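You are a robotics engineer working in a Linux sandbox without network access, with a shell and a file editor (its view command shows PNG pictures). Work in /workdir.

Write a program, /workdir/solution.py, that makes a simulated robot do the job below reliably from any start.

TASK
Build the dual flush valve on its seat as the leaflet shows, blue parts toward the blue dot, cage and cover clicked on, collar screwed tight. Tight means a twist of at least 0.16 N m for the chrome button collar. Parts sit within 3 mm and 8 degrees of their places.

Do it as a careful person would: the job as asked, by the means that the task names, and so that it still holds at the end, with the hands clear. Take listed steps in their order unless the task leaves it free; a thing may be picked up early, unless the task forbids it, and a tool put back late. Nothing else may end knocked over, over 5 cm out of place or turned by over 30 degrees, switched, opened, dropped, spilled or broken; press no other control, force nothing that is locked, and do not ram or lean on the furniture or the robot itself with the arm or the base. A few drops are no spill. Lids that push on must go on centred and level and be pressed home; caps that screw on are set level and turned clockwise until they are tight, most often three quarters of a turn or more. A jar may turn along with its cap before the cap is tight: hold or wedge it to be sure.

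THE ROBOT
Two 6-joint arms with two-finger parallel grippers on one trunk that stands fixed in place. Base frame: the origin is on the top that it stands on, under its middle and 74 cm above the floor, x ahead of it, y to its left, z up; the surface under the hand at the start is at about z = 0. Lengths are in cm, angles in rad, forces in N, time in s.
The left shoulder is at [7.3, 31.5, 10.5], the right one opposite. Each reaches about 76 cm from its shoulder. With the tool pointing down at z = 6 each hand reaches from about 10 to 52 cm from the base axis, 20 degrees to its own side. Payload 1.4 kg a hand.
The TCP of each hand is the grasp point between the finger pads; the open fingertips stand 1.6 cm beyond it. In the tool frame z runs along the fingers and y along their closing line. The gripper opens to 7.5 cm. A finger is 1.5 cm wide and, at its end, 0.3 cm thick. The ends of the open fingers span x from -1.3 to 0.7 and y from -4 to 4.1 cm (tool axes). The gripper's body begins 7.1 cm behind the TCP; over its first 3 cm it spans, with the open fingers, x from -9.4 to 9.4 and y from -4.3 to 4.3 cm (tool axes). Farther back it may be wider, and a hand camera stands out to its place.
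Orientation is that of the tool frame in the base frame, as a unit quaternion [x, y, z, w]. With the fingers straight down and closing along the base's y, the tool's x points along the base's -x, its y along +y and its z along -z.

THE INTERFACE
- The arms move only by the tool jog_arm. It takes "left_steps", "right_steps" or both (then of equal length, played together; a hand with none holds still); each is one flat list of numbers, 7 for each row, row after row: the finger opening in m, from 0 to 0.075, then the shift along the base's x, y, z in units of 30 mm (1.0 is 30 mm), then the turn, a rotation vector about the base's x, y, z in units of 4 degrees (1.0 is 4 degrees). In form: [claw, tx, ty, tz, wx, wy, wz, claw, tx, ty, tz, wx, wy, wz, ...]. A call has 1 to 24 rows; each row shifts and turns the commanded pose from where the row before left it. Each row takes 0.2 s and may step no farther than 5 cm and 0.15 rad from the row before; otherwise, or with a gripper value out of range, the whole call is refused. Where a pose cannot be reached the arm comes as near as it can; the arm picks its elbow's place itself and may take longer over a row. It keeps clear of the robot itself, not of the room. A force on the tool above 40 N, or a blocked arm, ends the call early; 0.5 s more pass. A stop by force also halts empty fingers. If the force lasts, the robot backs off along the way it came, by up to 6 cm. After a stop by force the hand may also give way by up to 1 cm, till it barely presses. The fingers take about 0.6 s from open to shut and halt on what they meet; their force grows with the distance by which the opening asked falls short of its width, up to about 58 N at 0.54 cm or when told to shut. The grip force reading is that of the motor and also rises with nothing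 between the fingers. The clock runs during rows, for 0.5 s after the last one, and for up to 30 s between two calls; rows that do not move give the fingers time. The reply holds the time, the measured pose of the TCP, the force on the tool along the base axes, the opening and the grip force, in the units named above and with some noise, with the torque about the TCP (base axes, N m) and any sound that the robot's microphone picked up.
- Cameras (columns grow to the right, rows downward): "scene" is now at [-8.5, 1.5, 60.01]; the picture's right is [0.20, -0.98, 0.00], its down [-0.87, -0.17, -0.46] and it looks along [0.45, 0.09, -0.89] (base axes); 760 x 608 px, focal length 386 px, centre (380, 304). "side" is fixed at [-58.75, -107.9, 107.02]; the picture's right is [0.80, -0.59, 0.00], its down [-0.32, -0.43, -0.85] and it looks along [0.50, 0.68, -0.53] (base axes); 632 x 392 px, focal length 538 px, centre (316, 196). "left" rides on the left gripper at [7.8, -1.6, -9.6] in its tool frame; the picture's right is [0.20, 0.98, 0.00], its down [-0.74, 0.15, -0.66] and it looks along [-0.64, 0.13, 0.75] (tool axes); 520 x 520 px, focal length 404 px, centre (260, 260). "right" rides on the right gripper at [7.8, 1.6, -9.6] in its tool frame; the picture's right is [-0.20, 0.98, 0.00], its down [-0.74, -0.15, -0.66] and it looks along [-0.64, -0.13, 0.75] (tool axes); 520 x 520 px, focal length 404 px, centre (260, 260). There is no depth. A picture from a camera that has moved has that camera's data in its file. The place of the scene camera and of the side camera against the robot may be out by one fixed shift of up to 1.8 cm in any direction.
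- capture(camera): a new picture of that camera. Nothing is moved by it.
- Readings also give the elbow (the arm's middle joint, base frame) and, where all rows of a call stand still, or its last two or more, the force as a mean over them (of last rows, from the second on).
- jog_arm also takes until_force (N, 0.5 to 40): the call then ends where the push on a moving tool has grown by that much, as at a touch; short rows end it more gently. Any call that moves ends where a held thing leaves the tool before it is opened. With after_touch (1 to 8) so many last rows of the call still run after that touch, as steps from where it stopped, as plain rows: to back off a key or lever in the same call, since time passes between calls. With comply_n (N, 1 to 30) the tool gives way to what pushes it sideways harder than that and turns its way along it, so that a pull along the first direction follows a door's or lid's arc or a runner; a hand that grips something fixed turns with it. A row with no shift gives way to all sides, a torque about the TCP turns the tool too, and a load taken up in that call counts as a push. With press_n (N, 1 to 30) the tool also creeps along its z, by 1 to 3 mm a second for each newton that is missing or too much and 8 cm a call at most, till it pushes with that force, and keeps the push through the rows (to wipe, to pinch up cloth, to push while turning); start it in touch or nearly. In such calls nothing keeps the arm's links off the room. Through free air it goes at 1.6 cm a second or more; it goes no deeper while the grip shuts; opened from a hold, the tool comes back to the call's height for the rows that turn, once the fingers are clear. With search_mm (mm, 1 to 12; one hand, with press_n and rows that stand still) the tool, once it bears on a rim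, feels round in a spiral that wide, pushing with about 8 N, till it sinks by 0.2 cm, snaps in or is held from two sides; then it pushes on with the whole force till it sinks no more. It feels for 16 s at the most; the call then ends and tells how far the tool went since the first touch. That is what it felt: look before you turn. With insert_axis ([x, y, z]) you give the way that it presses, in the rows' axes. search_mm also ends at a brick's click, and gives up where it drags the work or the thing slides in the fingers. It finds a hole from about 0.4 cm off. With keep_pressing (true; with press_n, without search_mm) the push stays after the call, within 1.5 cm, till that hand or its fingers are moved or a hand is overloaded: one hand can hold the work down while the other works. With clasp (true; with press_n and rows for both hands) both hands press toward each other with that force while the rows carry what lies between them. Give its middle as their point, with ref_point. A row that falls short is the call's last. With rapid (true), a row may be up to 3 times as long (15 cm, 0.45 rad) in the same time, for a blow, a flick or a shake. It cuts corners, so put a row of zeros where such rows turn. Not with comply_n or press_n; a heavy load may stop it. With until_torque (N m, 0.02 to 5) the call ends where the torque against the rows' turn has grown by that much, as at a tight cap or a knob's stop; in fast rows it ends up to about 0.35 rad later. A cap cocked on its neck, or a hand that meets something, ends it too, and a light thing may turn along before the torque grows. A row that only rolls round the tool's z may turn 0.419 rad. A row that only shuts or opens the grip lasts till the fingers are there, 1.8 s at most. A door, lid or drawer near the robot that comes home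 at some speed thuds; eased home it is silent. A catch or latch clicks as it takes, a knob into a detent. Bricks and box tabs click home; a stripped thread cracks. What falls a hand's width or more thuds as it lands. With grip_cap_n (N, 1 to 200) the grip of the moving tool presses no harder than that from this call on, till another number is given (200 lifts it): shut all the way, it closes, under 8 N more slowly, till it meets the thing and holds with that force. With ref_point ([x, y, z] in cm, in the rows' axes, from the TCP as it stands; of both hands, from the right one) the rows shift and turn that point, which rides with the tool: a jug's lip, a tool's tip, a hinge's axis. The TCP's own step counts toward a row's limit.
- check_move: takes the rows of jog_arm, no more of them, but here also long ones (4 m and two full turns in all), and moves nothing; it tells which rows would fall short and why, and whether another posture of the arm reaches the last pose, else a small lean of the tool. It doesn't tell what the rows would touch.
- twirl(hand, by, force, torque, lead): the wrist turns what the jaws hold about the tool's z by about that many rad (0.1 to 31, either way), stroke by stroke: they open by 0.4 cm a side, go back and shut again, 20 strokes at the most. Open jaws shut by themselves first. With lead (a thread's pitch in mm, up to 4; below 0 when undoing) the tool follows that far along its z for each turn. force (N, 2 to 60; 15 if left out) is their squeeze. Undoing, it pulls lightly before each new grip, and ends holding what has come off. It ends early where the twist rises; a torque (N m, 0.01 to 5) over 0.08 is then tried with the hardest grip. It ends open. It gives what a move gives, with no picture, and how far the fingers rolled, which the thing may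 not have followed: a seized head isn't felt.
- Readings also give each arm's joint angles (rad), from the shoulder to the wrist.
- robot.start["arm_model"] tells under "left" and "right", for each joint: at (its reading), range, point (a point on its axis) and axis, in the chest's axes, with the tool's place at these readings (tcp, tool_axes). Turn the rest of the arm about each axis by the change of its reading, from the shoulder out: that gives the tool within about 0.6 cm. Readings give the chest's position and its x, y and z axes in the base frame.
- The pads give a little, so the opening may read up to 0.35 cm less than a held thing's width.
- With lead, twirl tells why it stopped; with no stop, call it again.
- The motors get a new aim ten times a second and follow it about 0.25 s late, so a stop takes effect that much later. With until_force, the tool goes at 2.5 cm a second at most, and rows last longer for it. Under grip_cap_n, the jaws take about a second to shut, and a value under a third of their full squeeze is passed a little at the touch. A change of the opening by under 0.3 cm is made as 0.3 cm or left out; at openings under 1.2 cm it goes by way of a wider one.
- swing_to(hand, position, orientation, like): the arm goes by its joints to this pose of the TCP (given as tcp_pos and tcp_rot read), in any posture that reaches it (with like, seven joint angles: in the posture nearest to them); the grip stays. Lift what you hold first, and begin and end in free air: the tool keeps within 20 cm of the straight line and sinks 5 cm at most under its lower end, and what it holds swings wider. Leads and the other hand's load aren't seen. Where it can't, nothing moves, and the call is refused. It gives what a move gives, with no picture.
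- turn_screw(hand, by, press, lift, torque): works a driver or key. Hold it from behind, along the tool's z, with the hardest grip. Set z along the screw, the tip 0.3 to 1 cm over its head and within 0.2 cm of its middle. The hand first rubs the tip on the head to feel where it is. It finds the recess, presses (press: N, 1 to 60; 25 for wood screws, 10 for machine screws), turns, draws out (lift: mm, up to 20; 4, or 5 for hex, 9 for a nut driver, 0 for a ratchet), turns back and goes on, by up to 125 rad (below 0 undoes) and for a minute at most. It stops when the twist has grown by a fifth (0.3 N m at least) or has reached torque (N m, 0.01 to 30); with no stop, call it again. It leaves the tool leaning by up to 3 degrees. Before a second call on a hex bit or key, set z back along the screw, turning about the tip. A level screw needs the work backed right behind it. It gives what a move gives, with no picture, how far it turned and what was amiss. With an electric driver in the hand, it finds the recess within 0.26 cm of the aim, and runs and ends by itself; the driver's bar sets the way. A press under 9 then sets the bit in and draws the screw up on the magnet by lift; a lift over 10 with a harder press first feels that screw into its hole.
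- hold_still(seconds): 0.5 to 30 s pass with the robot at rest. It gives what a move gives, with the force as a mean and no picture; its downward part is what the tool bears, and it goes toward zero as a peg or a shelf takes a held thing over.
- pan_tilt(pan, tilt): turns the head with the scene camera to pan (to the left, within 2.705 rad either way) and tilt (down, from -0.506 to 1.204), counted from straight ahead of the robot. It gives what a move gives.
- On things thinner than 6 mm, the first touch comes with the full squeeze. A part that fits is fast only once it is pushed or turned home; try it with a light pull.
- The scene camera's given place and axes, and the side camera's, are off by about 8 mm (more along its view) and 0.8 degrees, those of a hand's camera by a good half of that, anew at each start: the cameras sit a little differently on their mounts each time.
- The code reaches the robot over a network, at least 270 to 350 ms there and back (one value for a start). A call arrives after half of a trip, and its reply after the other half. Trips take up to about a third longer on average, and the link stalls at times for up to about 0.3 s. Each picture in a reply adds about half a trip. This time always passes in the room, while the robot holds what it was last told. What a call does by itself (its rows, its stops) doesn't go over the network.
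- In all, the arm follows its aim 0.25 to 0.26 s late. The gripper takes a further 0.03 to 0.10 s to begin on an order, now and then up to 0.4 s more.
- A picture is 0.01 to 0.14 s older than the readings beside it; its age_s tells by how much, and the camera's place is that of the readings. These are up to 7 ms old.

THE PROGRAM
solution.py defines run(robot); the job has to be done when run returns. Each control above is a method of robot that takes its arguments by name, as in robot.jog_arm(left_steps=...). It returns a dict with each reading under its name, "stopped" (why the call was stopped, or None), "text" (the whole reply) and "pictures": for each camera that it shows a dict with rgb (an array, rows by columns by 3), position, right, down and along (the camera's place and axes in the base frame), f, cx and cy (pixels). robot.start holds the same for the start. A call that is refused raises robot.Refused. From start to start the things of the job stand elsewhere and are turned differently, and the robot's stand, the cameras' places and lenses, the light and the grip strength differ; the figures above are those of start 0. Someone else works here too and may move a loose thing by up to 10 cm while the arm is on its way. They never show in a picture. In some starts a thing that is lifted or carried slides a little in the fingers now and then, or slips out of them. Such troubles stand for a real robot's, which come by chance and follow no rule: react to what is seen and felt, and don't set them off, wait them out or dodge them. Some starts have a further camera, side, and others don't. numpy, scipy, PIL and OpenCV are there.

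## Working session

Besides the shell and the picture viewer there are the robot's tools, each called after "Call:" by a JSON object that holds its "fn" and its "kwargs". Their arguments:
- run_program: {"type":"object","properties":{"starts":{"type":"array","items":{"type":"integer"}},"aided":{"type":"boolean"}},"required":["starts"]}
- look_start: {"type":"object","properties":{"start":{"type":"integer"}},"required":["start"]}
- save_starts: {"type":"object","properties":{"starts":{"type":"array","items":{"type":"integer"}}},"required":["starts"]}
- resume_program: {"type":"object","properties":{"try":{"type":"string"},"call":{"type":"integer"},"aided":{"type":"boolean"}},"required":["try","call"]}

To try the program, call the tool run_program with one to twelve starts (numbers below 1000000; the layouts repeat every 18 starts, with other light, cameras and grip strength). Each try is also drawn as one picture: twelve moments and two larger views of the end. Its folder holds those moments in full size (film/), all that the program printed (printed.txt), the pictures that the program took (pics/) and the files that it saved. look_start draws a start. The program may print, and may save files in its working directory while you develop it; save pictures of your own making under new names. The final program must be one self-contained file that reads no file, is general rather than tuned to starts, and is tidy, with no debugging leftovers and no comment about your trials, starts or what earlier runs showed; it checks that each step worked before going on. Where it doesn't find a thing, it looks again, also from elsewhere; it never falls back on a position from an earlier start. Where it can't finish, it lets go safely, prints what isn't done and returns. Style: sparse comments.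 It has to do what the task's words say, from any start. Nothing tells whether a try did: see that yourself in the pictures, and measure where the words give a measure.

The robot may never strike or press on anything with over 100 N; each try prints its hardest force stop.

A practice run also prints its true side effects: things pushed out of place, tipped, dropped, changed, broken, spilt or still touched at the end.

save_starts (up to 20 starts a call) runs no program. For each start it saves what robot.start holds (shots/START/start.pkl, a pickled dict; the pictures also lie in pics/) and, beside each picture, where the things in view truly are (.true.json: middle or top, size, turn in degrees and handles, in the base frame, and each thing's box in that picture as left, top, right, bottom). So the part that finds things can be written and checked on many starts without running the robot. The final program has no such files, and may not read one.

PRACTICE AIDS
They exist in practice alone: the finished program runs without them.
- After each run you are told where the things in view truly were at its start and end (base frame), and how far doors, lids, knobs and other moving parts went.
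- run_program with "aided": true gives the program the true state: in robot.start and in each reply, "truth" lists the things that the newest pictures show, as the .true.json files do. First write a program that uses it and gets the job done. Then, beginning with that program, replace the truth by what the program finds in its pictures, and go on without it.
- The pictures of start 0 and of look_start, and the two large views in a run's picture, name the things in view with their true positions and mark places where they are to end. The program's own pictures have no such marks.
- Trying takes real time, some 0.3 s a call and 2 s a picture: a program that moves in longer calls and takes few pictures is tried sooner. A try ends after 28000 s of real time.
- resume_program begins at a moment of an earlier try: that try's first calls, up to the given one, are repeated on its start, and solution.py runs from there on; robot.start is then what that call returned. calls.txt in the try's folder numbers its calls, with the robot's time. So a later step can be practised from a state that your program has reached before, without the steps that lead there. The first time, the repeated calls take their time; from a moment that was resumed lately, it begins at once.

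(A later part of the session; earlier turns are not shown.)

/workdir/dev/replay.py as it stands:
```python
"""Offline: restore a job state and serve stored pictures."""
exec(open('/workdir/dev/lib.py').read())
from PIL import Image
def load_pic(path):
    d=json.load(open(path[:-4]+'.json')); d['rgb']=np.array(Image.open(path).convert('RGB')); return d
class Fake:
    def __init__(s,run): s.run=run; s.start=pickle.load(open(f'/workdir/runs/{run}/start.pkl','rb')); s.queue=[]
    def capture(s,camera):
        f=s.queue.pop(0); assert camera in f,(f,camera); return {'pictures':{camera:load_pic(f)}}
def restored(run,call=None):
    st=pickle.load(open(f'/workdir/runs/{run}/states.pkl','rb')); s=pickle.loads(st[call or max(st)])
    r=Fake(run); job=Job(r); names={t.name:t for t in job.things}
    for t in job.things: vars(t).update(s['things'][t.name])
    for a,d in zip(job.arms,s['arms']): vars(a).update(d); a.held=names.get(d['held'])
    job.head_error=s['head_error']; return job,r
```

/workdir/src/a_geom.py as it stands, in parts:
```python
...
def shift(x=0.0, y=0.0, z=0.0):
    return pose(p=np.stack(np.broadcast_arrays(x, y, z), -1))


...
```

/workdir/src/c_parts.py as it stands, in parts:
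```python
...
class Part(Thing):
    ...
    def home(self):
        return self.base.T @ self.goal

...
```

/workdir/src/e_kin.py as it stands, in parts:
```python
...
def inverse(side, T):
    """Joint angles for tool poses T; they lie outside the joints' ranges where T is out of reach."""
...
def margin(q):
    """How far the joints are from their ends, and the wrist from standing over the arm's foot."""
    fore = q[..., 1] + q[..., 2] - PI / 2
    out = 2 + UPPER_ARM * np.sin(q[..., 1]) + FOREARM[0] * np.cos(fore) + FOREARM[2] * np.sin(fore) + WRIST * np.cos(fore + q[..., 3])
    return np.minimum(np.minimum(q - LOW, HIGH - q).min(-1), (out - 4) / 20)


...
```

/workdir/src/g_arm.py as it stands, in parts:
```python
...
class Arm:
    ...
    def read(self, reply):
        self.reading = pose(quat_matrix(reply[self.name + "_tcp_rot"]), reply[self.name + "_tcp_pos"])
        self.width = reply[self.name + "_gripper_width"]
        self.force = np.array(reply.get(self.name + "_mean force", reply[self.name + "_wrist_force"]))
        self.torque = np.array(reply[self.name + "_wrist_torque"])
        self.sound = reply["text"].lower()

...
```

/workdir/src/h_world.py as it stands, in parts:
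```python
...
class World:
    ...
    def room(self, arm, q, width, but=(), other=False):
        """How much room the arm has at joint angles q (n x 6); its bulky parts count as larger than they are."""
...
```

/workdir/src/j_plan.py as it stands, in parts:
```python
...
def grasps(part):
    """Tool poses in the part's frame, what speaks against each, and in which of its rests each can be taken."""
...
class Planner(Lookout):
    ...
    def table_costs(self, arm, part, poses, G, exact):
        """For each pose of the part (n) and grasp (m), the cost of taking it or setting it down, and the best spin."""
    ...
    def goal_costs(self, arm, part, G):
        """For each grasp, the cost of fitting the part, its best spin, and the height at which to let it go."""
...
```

```bash
cd /workdir && cat > dev/t21.py <<'EOF'
exec(open('/workdir/dev/replay.py').read())
job,r=restored('033_start0',497)
for part in job.parts[9:]:
    G,own,usable=grasps(part)
    print(part.name,len(G),usable.sum(1),part.T[:3,3], part.shape.middle)
    for arm in job.arms:
        t=job.table_costs(arm,part,part.T[None],G,True)[0][0]
        h,_,rel=job.goal_costs(arm,part,G)
        print(arm.name,np.isfinite(t).sum(),np.isfinite(h).sum(),np.isfinite(t+h).sum())
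    arm=job.arms[0]
    k=np.flatnonzero(np.abs(G[:,2,2]+1)<0.1)
    for g in k:
        T=part.home()@G[g]
        q=inverse(arm.side,shift(z=np.array([0,.3,.6,.9,1.3]))@T)
        print(G[g][:3,3],G[g][:3,2],margin(q).min().round(2),job.room(arm,q,part.width+.7,[part]))
EOF
python3 dev/t21.py; ls shots/0/pics start0/pics; ls v | head -30
```

```text
blue button 64 [64  0  0  0] [33.42 -0.37  2.2 ] [1.06 0.   1.1 ]
left 0 12 0
right 0 0 0
[ 1.06 -0.39  3.12] [-0.    0.42 -0.91] -0.41 [0.27 0.52 0.8  1.09 1.48]
[ 1.06 -0.35  2.48] [-0.    0.42 -0.91] -0.38 [-0.08  0.15  0.24  0.48  0.85]
[1.06 0.39 3.12] [-0.   -0.42 -0.91] -0.3 [0.27 0.52 0.8  1.09 1.48]
[1.06 0.35 2.48] [-0.   -0.42 -0.91] -0.31 [-0.08  0.15  0.25  0.48  0.85]
[ 1.06 -0.32  3.14] [-0.    0.34 -0.94] -0.34 [0.27 0.51 0.79 1.08 1.47]
[ 1.06 -0.29  2.51] [-0.    0.34 -0.94] -0.31 [-0.08  0.15  0.25  0.48  0.85]
[1.06 0.32 3.14] [-0.   -0.34 -0.94] -0.34 [0.26 0.51 0.79 1.07 1.47]
[1.06 0.29 2.51] [-0.   -0.34 -0.94] -0.34 [-0.08  0.15  0.24  0.48  0.85]
[ 1.06 -0.25  3.15] [-0.    0.26 -0.97] -0.27 [0.27 0.51 0.79 1.07 1.46]
[ 1.06 -0.23  2.53] [-0.    0.26 -0.97] -0.24 [-0.08  0.16  0.26  0.5   0.87]
[1.06 0.25 3.15] [-0.   -0.26 -0.97] -0.38 [0.27 0.51 0.79 1.07 1.46]
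[1.06 0.23 2.53] [-0.   -0.26 -0.97] -0.38 [-0.08  0.16  0.26  0.49  0.86]
[ 1.06 -0.18  3.16] [-0.    0.17 -0.98] -0.2 [0.29 0.53 0.8  1.08 1.47]
[ 1.06 -0.17  2.55] [-0.    0.17 -0.98] -0.17 [-0.06  0.18  0.29  0.52  0.89]
[1.06 0.18 3.16] [-0.   -0.17 -0.98] -0.41 [0.28 0.52 0.79 1.08 1.47]
[1.06 0.17 2.55] [-0.   -0.17 -0.98] -0.42 [-0.06  0.18  0.28  0.51  0.88]
[ 1.06 -0.11  3.17] [-0.    0.09 -1.  ] -0.12 [0.31 0.55 0.82 1.11 1.49]
[ 1.06 -0.11  2.56] [-0.    0.09 -1.  ] -0.1 [-0.04  0.17  0.31  0.55  0.92]
[1.06 0.11 3.17] [-0.   -0.09 -1.  ] -0.45 [0.31 0.55 0.82 1.1  1.49]
[1.06 0.11 2.56] [-0.   -0.09 -1.  ] -0.45 [-0.04  0.17  0.31  0.54  0.91]
[ 1.06 -0.05  3.17] [ 0.  0. -1.] -0.05 [0.29 0.54 0.82 1.11 1.5 ]
[ 1.06 -0.05  2.57] [ 0.  0. -1.] -0.03 [-0.02  0.15  0.29  0.55  0.92]
[1.06 0.05 3.17] [ 0.  0. -1.] -0.49 [0.3  0.55 0.83 1.11 1.51]
[1.06 0.05 2.57] [ 0.  0. -1.] -0.49 [-0.02  0.16  0.3   0.55  0.92]
[1.06 0.01 3.17] [ 0.   -0.09 -1.  ] 0.02 [0.29 0.54 0.82 1.11 1.49]
[1.06 0.01 2.57] [ 0.   -0.09 -1.  ] 0.05 [-0.06  0.15  0.29  0.54  0.92]
[ 1.06 -0.01  3.17] [ 0.    0.09 -1.  ] -0.53 [0.29 0.54 0.82 1.11 1.5 ]
[ 1.06 -0.01  2.57] [ 0.    0.09 -1.  ] -0.53 [-0.06  0.15  0.29  0.54  0.92]
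[1.06 0.08 3.18] [ 0.   -0.17 -0.98] 0.09 [0.3  0.53 0.79 1.07 1.46]
[1.06 0.08 2.57] [ 0.   -0.17 -0.98] 0.12 [-0.09  0.15  0.29  0.52  0.88]
[ 1.06 -0.08  3.18] [ 0.    0.17 -0.98] -0.57 [0.3  0.54 0.8  1.08 1.46]
[ 1.06 -0.08  2.57] [ 0.    0.17 -0.98] -0.57 [-0.09  0.15  0.29  0.54  0.89]
[1.06 0.15 3.18] [ 0.   -0.26 -0.97] 0.17 [0.28 0.5  0.76 1.04 1.43]
[1.06 0.14 2.56] [ 0.   -0.26 -0.97] 0.19 [-0.12  0.17  0.27  0.48  0.84]
[ 1.06 -0.15  3.18] [ 0.    0.26 -0.97] -0.61 [0.29 0.51 0.77 1.05 1.43]
[ 1.06 -0.14  2.56] [ 0.    0.26 -0.97] -0.61 [-0.12  0.16  0.28  0.49  0.84]
[1.06 0.22 3.17] [ 0.   -0.34 -0.94] 0.24 [0.25 0.47 0.74 1.03 1.41]
[1.06 0.2  2.54] [ 0.   -0.34 -0.94] 0.26 [-0.14  0.16  0.23  0.45  0.81]
[ 1.06 -0.22  3.17] [ 0.    0.34 -0.94] -0.64 [0.26 0.48 0.75 1.03 1.42]
[ 1.06 -0.2   2.54] [ 0.    0.34 -0.94] -0.64 [-0.14  0.16  0.24  0.45  0.81]
[1.06 0.3  3.16] [ 0.   -0.42 -0.91] 0.31 [0.24 0.46 0.73 1.02 1.41]
[1.06 0.26 2.52] [ 0.   -0.42 -0.91] 0.34 [-0.16  0.14  0.21  0.42  0.79]
[ 1.06 -0.3   3.16] [ 0.    0.42 -0.91] -0.68 [0.24 0.47 0.74 1.02 1.41]
[ 1.06 -0.26  2.52] [ 0.    0.42 -0.91] -0.68 [-0.15  0.15  0.21  0.43  0.79]
green button 64 [64  0  0  0] [21.03 39.41  2.2 ] [1.06 0.   1.1 ]
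left 0 12 0
right 0 0 0
[ 1.06 -0.39  3.12] [-0.    0.42 -0.91] -0.22 [0.27 0.54 0.82 1.12 1.51]
[ 1.06 -0.35  2.48] [-0.    0.42 -0.91] -0.23 [-0.09  0.08  0.23  0.5   0.88]
[1.06 0.39 3.12] [-0.   -0.42 -0.91] -0.43 [0.27 0.54 0.82 1.12 1.51]
[1.06 0.35 2.48] [-0.   -0.42 -0.91] -0.4 [-0.1   0.08  0.23  0.5   0.88]
[ 1.06 -0.32  3.14] [-0.    0.34 -0.94] -0.26 [0.26 0.53 0.81 1.11 1.5 ]
[ 1.06 -0.29  2.51] [-0.    0.34 -0.94] -0.26 [-0.1   0.08  0.23  0.5   0.88]
[1.06 0.32 3.14] [-0.   -0.34 -0.94] -0.35 [0.26 0.53 0.81 1.11 1.5 ]
[1.06 0.29 2.51] [-0.   -0.34 -0.94] -0.32 [-0.09  0.08  0.23  0.5   0.88]
[ 1.06 -0.25  3.15] [-0.    0.26 -0.97] -0.3 [0.27 0.53 0.81 1.11 1.5 ]
[ 1.06 -0.23  2.53] [-0.    0.26 -0.97] -0.3 [-0.09  0.1   0.25  0.51  0.89]
[1.06 0.25 3.15] [-0.   -0.26 -0.97] -0.28 [0.26 0.53 0.81 1.11 1.5 ]
[1.06 0.23 2.53] [-0.   -0.26 -0.97] -0.25 [-0.09  0.09  0.24  0.51  0.89]
[ 1.06 -0.18  3.16] [-0.    0.17 -0.98] -0.33 [0.28 0.54 0.82 1.11 1.51]
[ 1.06 -0.17  2.55] [-0.    0.17 -0.98] -0.33 [-0.08  0.12  0.27  0.53  0.91]
[1.06 0.18 3.16] [-0.   -0.17 -0.98] -0.2 [0.27 0.54 0.82 1.11 1.51]
[1.06 0.17 2.55] [-0.   -0.17 -0.98] -0.18 [-0.07  0.11  0.27  0.53  0.91]
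[ 1.06 -0.11  3.17] [-0.    0.09 -1.  ] -0.37 [0.31 0.57 0.85 1.13 1.53]
[ 1.06 -0.11  2.56] [-0.    0.09 -1.  ] -0.37 [-0.06  0.11  0.31  0.56  0.94]
[1.06 0.11 3.17] [-0.   -0.09 -1.  ] -0.13 [0.3  0.56 0.84 1.13 1.53]
[1.06 0.11 2.56] [-0.   -0.09 -1.  ] -0.1 [-0.05  0.12  0.3   0.56  0.94]
[ 1.06 -0.05  3.17] [ 0.  0. -1.] -0.41 [0.29 0.56 0.85 1.15 1.54]
[ 1.06 -0.05  2.57] [ 0.  0. -1.] -0.41 [-0.03  0.1   0.29  0.56  0.95]
[1.06 0.05 3.17] [ 0.  0. -1.] -0.06 [0.3  0.57 0.85 1.15 1.54]
[1.06 0.05 2.57] [ 0.  0. -1.] -0.03 [-0.03  0.1   0.29  0.56  0.95]
[1.06 0.01 3.17] [ 0.   -0.09 -1.  ] -0.45 [0.29 0.56 0.85 1.14 1.53]
[1.06 0.01 2.57] [ 0.   -0.09 -1.  ] -0.45 [-0.07  0.09  0.29  0.56  0.94]
[ 1.06 -0.01  3.17] [ 0.    0.09 -1.  ] 0.02 [0.29 0.56 0.85 1.14 1.53]
[ 1.06 -0.01  2.57] [ 0.    0.09 -1.  ] 0.04 [-0.07  0.09  0.29  0.56  0.94]
[1.06 0.08 3.18] [ 0.   -0.17 -0.98] -0.5 [0.3  0.54 0.82 1.1  1.49]
[1.06 0.08 2.57] [ 0.   -0.17 -0.98] -0.5 [-0.1   0.1   0.29  0.54  0.9 ]
[ 1.06 -0.08  3.18] [ 0.    0.17 -0.98] 0.09 [0.3  0.55 0.82 1.11 1.49]
[ 1.06 -0.08  2.57] [ 0.    0.17 -0.98] 0.11 [-0.11  0.09  0.29  0.54  0.9 ]
[1.06 0.15 3.18] [ 0.   -0.26 -0.97] -0.54 [0.26 0.51 0.79 1.07 1.47]
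[1.06 0.14 2.56] [ 0.   -0.26 -0.97] -0.54 [-0.13  0.12  0.25  0.49  0.86]
[ 1.06 -0.15  3.18] [ 0.    0.26 -0.97] 0.16 [0.28 0.52 0.79 1.08 1.47]
[ 1.06 -0.14  2.56] [ 0.    0.26 -0.97] 0.19 [-0.13  0.11  0.26  0.5   0.86]
[1.06 0.22 3.17] [ 0.   -0.34 -0.94] -0.58 [0.24 0.49 0.77 1.06 1.45]
[1.06 0.2  2.54] [ 0.   -0.34 -0.94] -0.58 [-0.15  0.11  0.21  0.46  0.83]
[ 1.06 -0.22  3.17] [ 0.    0.34 -0.94] 0.23 [0.25 0.49 0.77 1.06 1.45]
[ 1.06 -0.2   2.54] [ 0.    0.34 -0.94] 0.26 [-0.15  0.12  0.22  0.46  0.83]
[1.06 0.3  3.16] [ 0.   -0.42 -0.91] -0.62 [0.22 0.48 0.76 1.05 1.45]
[1.06 0.26 2.52] [ 0.   -0.42 -0.91] -0.62 [-0.17  0.09  0.18  0.43  0.81]
[ 1.06 -0.3   3.16] [ 0.    0.42 -0.91] 0.3 [0.23 0.48 0.76 1.05 1.44]
[ 1.06 -0.26  2.52] [ 0.    0.42 -0.91] 0.33 [-0.17  0.1   0.19  0.44  0.81]
shots/0/pics:
000_left.json
000_left.png
000_left.true.json
000_right.json
000_right.png
000_right.true.json
000_scene.json
000_scene.png
000_scene.true.json
000_side.json
000_side.png
000_side.true.json

start0/pics:
000_left.json
000_left.png
000_right.json
000_right.png
000_scene.json
000_scene.png
000_side.json
000_side.png
a.jpg
a.png
b.png
h.png
leaf.png
m0.png
m1.png
m2.png
```

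```bash
cd /workdir && cat src/f_find.py; sed -n 150,240p src/d_fit.py
```

```text
# ---------------------------------------------------------------- finding things

def likeness(c, material, level=0.0):
    """How well tints c go with a face of this material; level runs from -1 (upright) to 1 (facing up)."""
    want = TINT[material]
    d = np.linalg.norm(c[..., :2] - want[:2], axis=-1) / (0.07 + 0.36 * norm(want[:2]))
    light = c[..., 2] - want[2] - 0.28 * level
    if material == TABLE:
        light = np.maximum(light, 0) * 1.1
    elif material == WOOD:
        d, light = d * 1.6, light * 1.3
    elif material == CHROME:
        d, light = (d * 0.7, np.minimum(light, 0) * 1.5) if level > 0 else (d * 0.5, np.maximum(light + 0.1, 0) * 1.2)
    return 1 / (1 + (d * d + (light / 0.42) ** 2) ** 2)


def table_mask(view, bodies):
    """The pixels that show the table and neither the robot nor one of the bodies."""
    c = tint(cv2.resize(view.smooth, None, fx=0.25, fy=0.25, interpolation=cv2.INTER_AREA)) - view.bias
    px = np.stack(np.meshgrid(np.arange(c.shape[1]), np.arange(c.shape[0])), -1) * 4 + 1.5
    ground = view.ground(px)
    near = (np.abs(ground[..., :2] - (30, 0)) < (50, 110)).all(-1)
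    brown = cv2.erode(((likeness(c, TABLE) > 0.8) & near).astype(np.uint8), np.ones((3, 3)))
    _, labels, stats, _ = cv2.connectedComponentsWithStats(brown)
    large = np.isin(labels, 1 + np.flatnonzero(stats[1:, 4] > 150))
    mask = np.zeros(c.shape[:2], np.uint8) if view.arm is None else near.astype(np.uint8)
    if large.any():
        cv2.fillConvexPoly(mask, cv2.convexHull(np.argwhere(large)[:, ::-1].astype(np.int32)), 1)
    taken = cast(view.scenery(bodies), view.T[:3, 3], view.rays(px.reshape(-1, 2)))[3] >= 0
    taken = (taken | view.hidden(ground.reshape(-1, 3))).reshape(mask.shape) | (px[..., 1] > view.size[1])
    mask[cv2.dilate(taken.astype(np.uint8), cv2.getStructuringElement(cv2.MORPH_CROSS, (3, 3))) > 0] = 0
    return cv2.resize(mask, view.rgb.shape[1::-1], interpolation=cv2.INTER_NEAREST) > 0


def blobs(view, mask, thing):
    """Middles and sizes (in pixels) of patches in the thing's colour that are large enough to be it."""
    c = tint(view.smooth) - view.bias
    colour = WHITE if thing.colour == CHROME else thing.colour
    like = np.maximum(likeness(c, colour, 1), likeness(c, colour, -0.5))
    patch = like > (np.maximum(0.6, likeness(c, TABLE) + 0.2) if colour == WOOD else 0.5)
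    count, _, stats, middles = cv2.connectedComponentsWithStats(
        cv2.morphologyEx((patch & mask).astype(np.uint8), cv2.MORPH_CLOSE, np.ones((3, 3))))
    found = []
    for (x, y, w, h, area), middle in zip(stats[1:], middles[1:]):
        scale = view.f / norm(view.ground(middle, 1.0) - view.T[:3, 3])
        least = 0.012 if thing.colour == CHROME else 0.06
        if area > max(5, least * (thing.shape.radius * scale) ** 2) and max(w, h) < 24 * scale:
            found.append((area / scale ** 2, np.array([x + w / 2, y + h / 2]), max(w, h) / 2))
    return [b[1:] for b in sorted(found, key=lambda b: -b[0])[:14]]


def colour_matches(view, mask, thing, rest, middle, size):
    """Poses of the thing, resting near a patch, with how well the picture's colours bear each out."""
    height = move(rest, thing.shape.middle)[2]
    spot = view.ground(middle, height)
    scale = view.f / ((spot - view.T[:3, 3]) @ view.T[:3, 2])
    radius = thing.shape.radius * scale
    step = max(1.0, radius / 18)
    n = int(1.2 * radius / step) + 4
    m = n + int((abs(size - 0.8 * radius) + 0.3 * radius) / step) + 2
    small, wide = (middle + step * np.stack(np.meshgrid(g, g), -1) for g in (np.arange(-n, n + 1), np.arange(-m, m + 1)))
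    c = tint(view.sample(wide)) - view.bias
    clear = cv2.remap(mask.astype(np.uint8), wide.astype(np.float32), None, cv2.INTER_NEAREST) > 0
    maps, found = {}, []

    def mean_likeness(where, material, level):
        if (material, level) not in maps:
            maps[material, level] = np.where(clear, likeness(c, material, level), 0.4).astype(np.float32)
        return cv2.matchTemplate(maps[material, level], where.astype(np.float32), cv2.TM_CCORR) / where.sum()

    upright = abs(rest[2, 2]) > 0.99
    count = (1 if thing.turns == 0 else 24 // thing.turns) if upright else 24
    rays = view.rays(small.reshape(-1, 2))
    for yaw in np.arange(count) * 15 * DEG:
        T = pose(rz(yaw), spot * [1, 1, 0]) @ rest
        _, material, normal, owner = (a.reshape(small.shape[:2] + a.shape[1:]) for a in cast([Body(thing.shape, T)], view.T[:3, 3], rays))
        inside = (owner >= 0).astype(np.uint8)
        around = cv2.dilate(inside, np.ones((7, 7))) > cv2.dilate(inside, np.ones((3, 3)))
        faces = [(around, TABLE, 0)] + [((inside > 0) & (material == k) & ((normal[..., 2] > 0.45) == (level > 0)), k, level)
                                        for k in np.unique(material[inside > 0]) for level in (-1, 1)]
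        faces = [(np.sqrt(face[0].sum()) * (2.5 if face[1] in (BLUE, GREEN) else 1), mean_likeness(*face))
                 for face in faces if face[0].sum() > 3]
        score = np.exp(sum(w * np.log(0.1 + 0.9 * np.maximum(s, 0)) for w, s in faces) / sum(w for w, _ in faces))
        row, column = np.unravel_index(score.argmax(), score.shape)
        found.append((score[row, column], pose(rz(yaw), view.ground(wide[row + n, column + n], height) * [1, 1, 0]) @ rest))
    return found


def on_table(thing, rest, view):
    """The belief that the thing rests on the table, which a hand's camera may see a little too high or aslant."""
    give = 0.01 if view.arm is None else 0.4
    return Tie(thing, spread((2, 2, give), (2 * give, 2 * give, 15)), handle=inv(rest))


def find(view, thing, bodies, near=None):
    """Poses on the table where the picture may show the thing, each after its score, the best first."""
    mask = table_mask(view, bodies)
    matches, found = [], []
    for middle, size in blobs(view, mask, thing):
        if near is None or norm((view.ground(middle, 1.0) - near)[:2]) < 16:
            for rest in thing.rests:
                usual = 1.0 if rest is thing.usual else 0.85
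                best = sorted(colour_matches(view, mask, thing, rest, middle, size), key=lambda m: -m[0])[:2]
                matches += [(score * usual, T, rest) for score, T in best]
    for score, T, rest in sorted(matches, key=lambda m: -m[0])[:7]:
        body = Body(thing.shape, T)
        px = max(3.0, 0.45 * view.f / norm(body.middle() - view.T[:3, 3]))
        edges, _ = fit([(view, body)], bodies + [body], [body], [on_table(body, rest, view)], (px, px / 2 + 1.5, 2))
        score = max(score, np.sqrt(score * 0.9 * colour_support(view, body, bodies)[0]))
        found.append((score * np.sqrt(edges[0].support()[0]), body.T))
    return sorted(found, key=lambda m: -m[0])


def colour_support(view, body, bodies):
    """How well the picture's colours go with the body, and the share of the body that is in sight."""
    corners = view.project(move(body.T, body.shape.points))
    px = np.stack(np.meshgrid(*np.linspace(corners.min(0), corners.max(0), 36).T), -1).reshape(-1, 2)
    eye, rays = view.T[:3, 3], view.rays(px)
    dist, material, normal, owner = cast([body], eye, rays)
    seen = (owner == 0) & view.inside(px) & ~view.hidden(eye + rays * dist[:, None])
    seen &= cast(view.scenery([b for b in bodies if b is not body]), eye, rays)[0] > dist - 0.05
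    if seen.sum() < 5:
        return 0.0, 0.0
    c = tint(view.sample(px)) - view.bias
    scores, weights = [], []
    for k in np.unique(material[seen]):
        face = c[seen & (material == k)]
        scores.append(np.max([likeness(face, k, level) for level in (-2, -1, 0, 1)], 0).mean())
        weights.append(np.sqrt(len(face)) * (2.5 if k in (BLUE, GREEN) else 1))
    return float(np.exp(np.average(np.log(0.1 + 0.9 * np.array(scores)), weights=weights))), seen.sum() / (owner == 0).sum()


def track(view, shape, T, bodies, give, reach):
    """The pose near T, within about give, that fits the picture best, after its score."""
    body = Body(shape, T)
    bodies = bodies + [body]
    tie = Tie(body, give)
    shift_body(view, body, bodies, reach)
    edges, _ = fit([(view, body)], bodies, [body], [tie], (min(reach, 9), 5, 2.5))
    return 0.9 * colour_support(view, body, bodies)[0] * np.sqrt(edges[0].support()[0]), body.T


def find_leaflet(view, leaflet, bodies):
    """The leaflet's pose, from where its pale face meets the table."""
    c = tint(view.smooth) - view.bias
    face = cv2.GaussianBlur(likeness(c, WHITE, 0.3) - likeness(c, TABLE), (0, 0), 1.5)
    x, y, yaw = (g.ravel() for g in np.meshgrid(np.arange(42, 76, 0.7), np.arange(-45, 46, 1.0), np.arange(-24, 25, 2) * DEG))
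    T = pose(rz(yaw), np.c_[x, y, 0 * x])
    along = np.linspace(-20, 20, 11)
    probes = ([(-9.2, a, 0.8) for a in along] + [(-9.65 + 0.58 * z, 20.2 * s, z) for z in (2, 5) for s in (-1, 1)],
              [(-10.8, a, 0) for a in along] + [(-9.65 + 0.58 * z, 22.2 * s, z) for z in (2, 5) for s in (-1, 1)])
    inner, outer = (np.clip(view.project(move(T, P)), 0, view.size - 1).astype(int) for P in probes)
    score = (face[inner[..., 1], inner[..., 0]] - face[outer[..., 1], outer[..., 0]]).mean(1) / 2
    body = Body(leaflet.shape, T[score.argmax()])
    fit([(view, body)], bodies + [body], [body], [on_table(body, np.eye(4), view)], (5, 3))
    return score.max(), body.T


def outline_shift(view, body, bodies, reach):
    """The ray to the body's middle, and the ray to where the picture shows it, within reach pixels."""
    edges, px = Edges(view, body, bodies), view.project(body.middle())
    return view.rays(px), view.rays(px + (edges.best_shift(reach, 1.5)[0] if len(edges.local) > 8 else 0))


def turn_view(view, body, bodies, reach):
    believed, seen = outline_shift(view, body, bodies, reach)
    view.T = pose(turn_onto(seen, believed) @ view.T[:3, :3], view.T[:3, 3])


def shift_body(view, body, bodies, reach):
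    believed, seen = outline_shift(view, body, bodies, reach)
    body.T = pose(p=(seen - believed) * norm(body.middle() - view.T[:3, 3])) @ body.T


def mount_from_fingers(view, jaws, mount):
    """Where a hand's camera sits in its tool frame, from its picture of the fingers."""
    view = copy(view)
    view.T, view.screens, view.balls = mount, [], view.balls[:0]
    tie, fingers = Tie(view, spread(0.7, 0.6)), Body(jaws, np.eye(4))
    believed, seen = outline_shift(view, fingers, [fingers], 45)
    view.T = pose(p=(believed - seen) * norm(mount[:3, 3])) @ mount
    fit([(view, fingers)], [fingers], [view], [tie], (20, 14, 9, 6, 4, 2.5), noise=2.0)
    return view.T
            return 0.0, 0.0
        best = (self.score * np.exp(-0.5 * (self.misses() / blur) ** 2)).max(1)
        return float(best @ self.weight / self.weight.sum()), float(self.weight.sum())

    def best_shift(self, reach, step=1.0, most=160):
        """The shift of the whole outline in the picture, within reach pixels, that fits best."""
        k = np.argsort(-self.weight * (1 + 0.8 * np.sin(np.arange(len(self.weight)) * 2.4)))[:most]
        few = object.__new__(Edges)
        few.view = self.view
        for name in ("px", "across", "sides", "front", "rise", "weight"):
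            setattr(few, name, getattr(self, name)[k])
        g = np.arange(-reach, reach + 0.1, step)
        shifts = np.stack(np.meshgrid(g, g), -1).reshape(-1, 2)
        shifts = shifts[np.linalg.norm(shifts, axis=1) <= reach]
        side = few.across[:, ::-1] * [1, -1]
        lanes = np.arange(-reach, reach + 2.9, 3.0)
        s = np.arange(-reach - 3, reach + 3.1, 1.0)
        maps = []
        for lane in lanes:
            line = (few.px + lane * side)[:, None] + s[None, :, None] * few.across[:, None]
            maps.append(few.strength(self.view.sample(line), 2)[1])
        maps = np.stack(maps, 1).astype(np.float32)
        maps = cv2.GaussianBlur(maps.reshape(-1, len(s) - 1), (0, 0), sigmaX=max(1.0, reach / 14), sigmaY=0.01)
        maps = maps.reshape(len(k), len(lanes), -1)
        i = np.rint((side @ shifts.T + reach) / 3).astype(int)
        j = np.rint(few.across @ shifts.T + reach + 2.5).astype(int)
        total = few.weight @ maps[np.arange(len(k))[:, None], i, j] / few.weight.sum()
        best = np.argmax(total * (1 - 0.15 * (shifts ** 2).sum(1) / reach ** 2))
        return shifts[best], float(total[best])


class Tie:
    """A belief that thing.T @ handle lies at expected in the frame of base (or the base frame), within spread."""

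    def __init__(self, thing, spread, base=None, handle=None, expected=None):
        self.thing, self.base, self.spread = thing, base, np.asarray(spread, float)
        self.handle = np.eye(4) if handle is None else handle
        self.expected = self.now() if expected is None else expected

    def now(self):
        T = self.thing.T @ self.handle
        return T if self.base is None else inv(self.base.T) @ T

    def linear(self):
        """The scaled error along the expected frame's axes, and its slopes for both ends."""
        want = self.expected if self.base is None else self.base.T @ self.expected
        got = self.thing.T @ self.handle
        axes = np.kron(np.eye(2), want[:3, :3].T) / self.spread[:, None]
        slopes = {}
        for end, sign in ((self.thing, 1), (self.base, -1)):
            if end is not None:
                J = np.eye(6)
                J[:3, 3:] = np.cross(np.eye(3), got[:3, 3] - end.T[:3, 3]).T
                slopes[id(end)] = sign * axes @ J
        return axes @ gap(want, got), slopes


def spread(length, angle):
    return np.r_[np.broadcast_to(length, 3), np.broadcast_to(angle, 3) * DEG]


def fit(pairs, bodies, free, ties, reaches=(8, 4, 2.5), noise=1.0):
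    """Moves the free views and bodies till the edges of each (view, body) pair match the pictures."""
    slot = {id(thing): slice(6 * i, 6 * i + 6) for i, thing in enumerate(free)}
    for reach in reaches:
        found = [Edges(view, body, bodies) for view, body in pairs]
        used = [e for e in found if len(e.local) > 3]
        for e in used:
            e.search(reach)
        for blur in np.maximum(reach * np.array([0.6, 0.45, 0.33, 0.25, 0.25]), 0.7):
            H, g = np.eye(6 * len(free)) * 1e-4, np.zeros(6 * len(free))
            terms = []
            for e in used:
                miss, w = e.matched(blur)
                w = np.sqrt(w) / (noise * max(1.0, blur))
                terms.append((-miss * w, {id(end): J * w[:, None] for end, J in zip((e.body, e.view), e.slopes())}))
            for error, slopes in terms + [tie.linear() for tie in ties]:
                ends = [(slot[key], J) for key, J in slopes.items() if key in slot]
                for a, Ja in ends:
                    g[a] += Ja.T @ error
                    for b, Jb in ends:
                        H[a, b] += Ja.T @ Jb
            step = -np.linalg.solve(H, g)
            for thing in free:
                thing.T = nudge(thing.T, step[slot[id(thing)]])
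    return found, np.linalg.inv(H)
```

```bash
cd /workdir && grep -h "heard" runs/0[12]*/log.txt | grep -v "turn\|wrench\|twist" | cut -c1-200 | head -20; grep -h -B3 -A3 "pressed.*heard" runs/022_start0/log.txt runs/018_start0/log.txt | cut -c1-200
```

```text
[329]    REPLY None ['heard: thud']
[329]   pressed {'force': 32} [15.7 -6.2 -29.2mm -0.1 0.2 0.7deg] F [ 4.62 -3.22 11.1 ] M [-0.11 -0.07  0.1 ] w 4.51 ['heard: thud']
[186]    REPLY None ['heard: snap']
[186]   pressed {'force': 26} [-3.2 3.3 -7.5mm 0.8 1.0 -0.0deg] F [ 2.95 -1.48 22.01] M [-0.1   0.32 -0.15] w 5.52 ['heard: snap']
[310]    REPLY None ['heard: snap']
[310]   pressed {'force': 26} [-2.3 2.6 -7.6mm 0.7 1.2 0.1deg] F [ 1.17 -0.95 24.04] M [0.04 0.02 0.01] w 4.64 ['heard: snap']
[408]    REPLY None ['heard: pop']
[409]    REPLY None ['heard: snap']
[411]    REPLY None ['heard: pop, pop']
[416]    REPLY None ['heard: snap']
[418]    REPLY None ['heard: pop']
[308]   pressed {'force': 14} [-0.2 1.1 -1.7mm 0.1 0.3 -0.0deg] F [ 0.18 -0.57 17.72] M [0.11 0.06 0.05] w 4.64 
[309]   pressed {'force': 20} [-1.4 1.5 -2.8mm 0.3 0.5 -0.1deg] F [ 0.79 -0.5  20.76] M [0.04 0.   0.  ] w 4.64 
[310]    REPLY None ['heard: snap']
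[310]   pressed {'force': 26} [-2.3 2.6 -7.6mm 0.7 1.2 0.1deg] F [ 1.17 -0.95 24.04] M [0.04 0.02 0.01] w 4.64 ['heard: snap']
[315] placed cover own 0.63/377 0.57/129 base 0.58/149 0.61/145
[315]   result cover [-0.1 0.1 0.6mm -0.2 -0.6 0.1deg]
[315] ===== blue push rod 201s
--
[184]   pressed {'force': 14} [0.0 2.3 -1.6mm 0.3 0.1 0.2deg] F [ 0.9  -1.87 15.02] M [ 0.02  0.16 -0.02] w 5.52 
[185]   pressed {'force': 20} [-2.2 3.6 -3.6mm 0.5 0.7 0.2deg] F [ 0.75 -1.91 20.21] M [-0.02 -0.02 -0.02] w 5.52 
[186]    REPLY None ['heard: snap']
[186]   pressed {'force': 26} [-3.2 3.3 -7.5mm 0.8 1.0 -0.0deg] F [ 2.95 -1.48 22.01] M [-0.1   0.32 -0.15] w 5.52 ['heard: snap']
[187]   pressed {'force': 32} [-3.2 3.5 -8.2mm 0.8 1.2 0.1deg] F [ 1.56 -1.87 26.1 ] M [0.03 0.13 0.04] w 5.52 
[192] placed cage own 0.68/197 0.71/261 base 0.75/68 0.73/235
[192]   result cage [0.2 -0.3 0.9mm 0.4 0.2 0.1deg]
```

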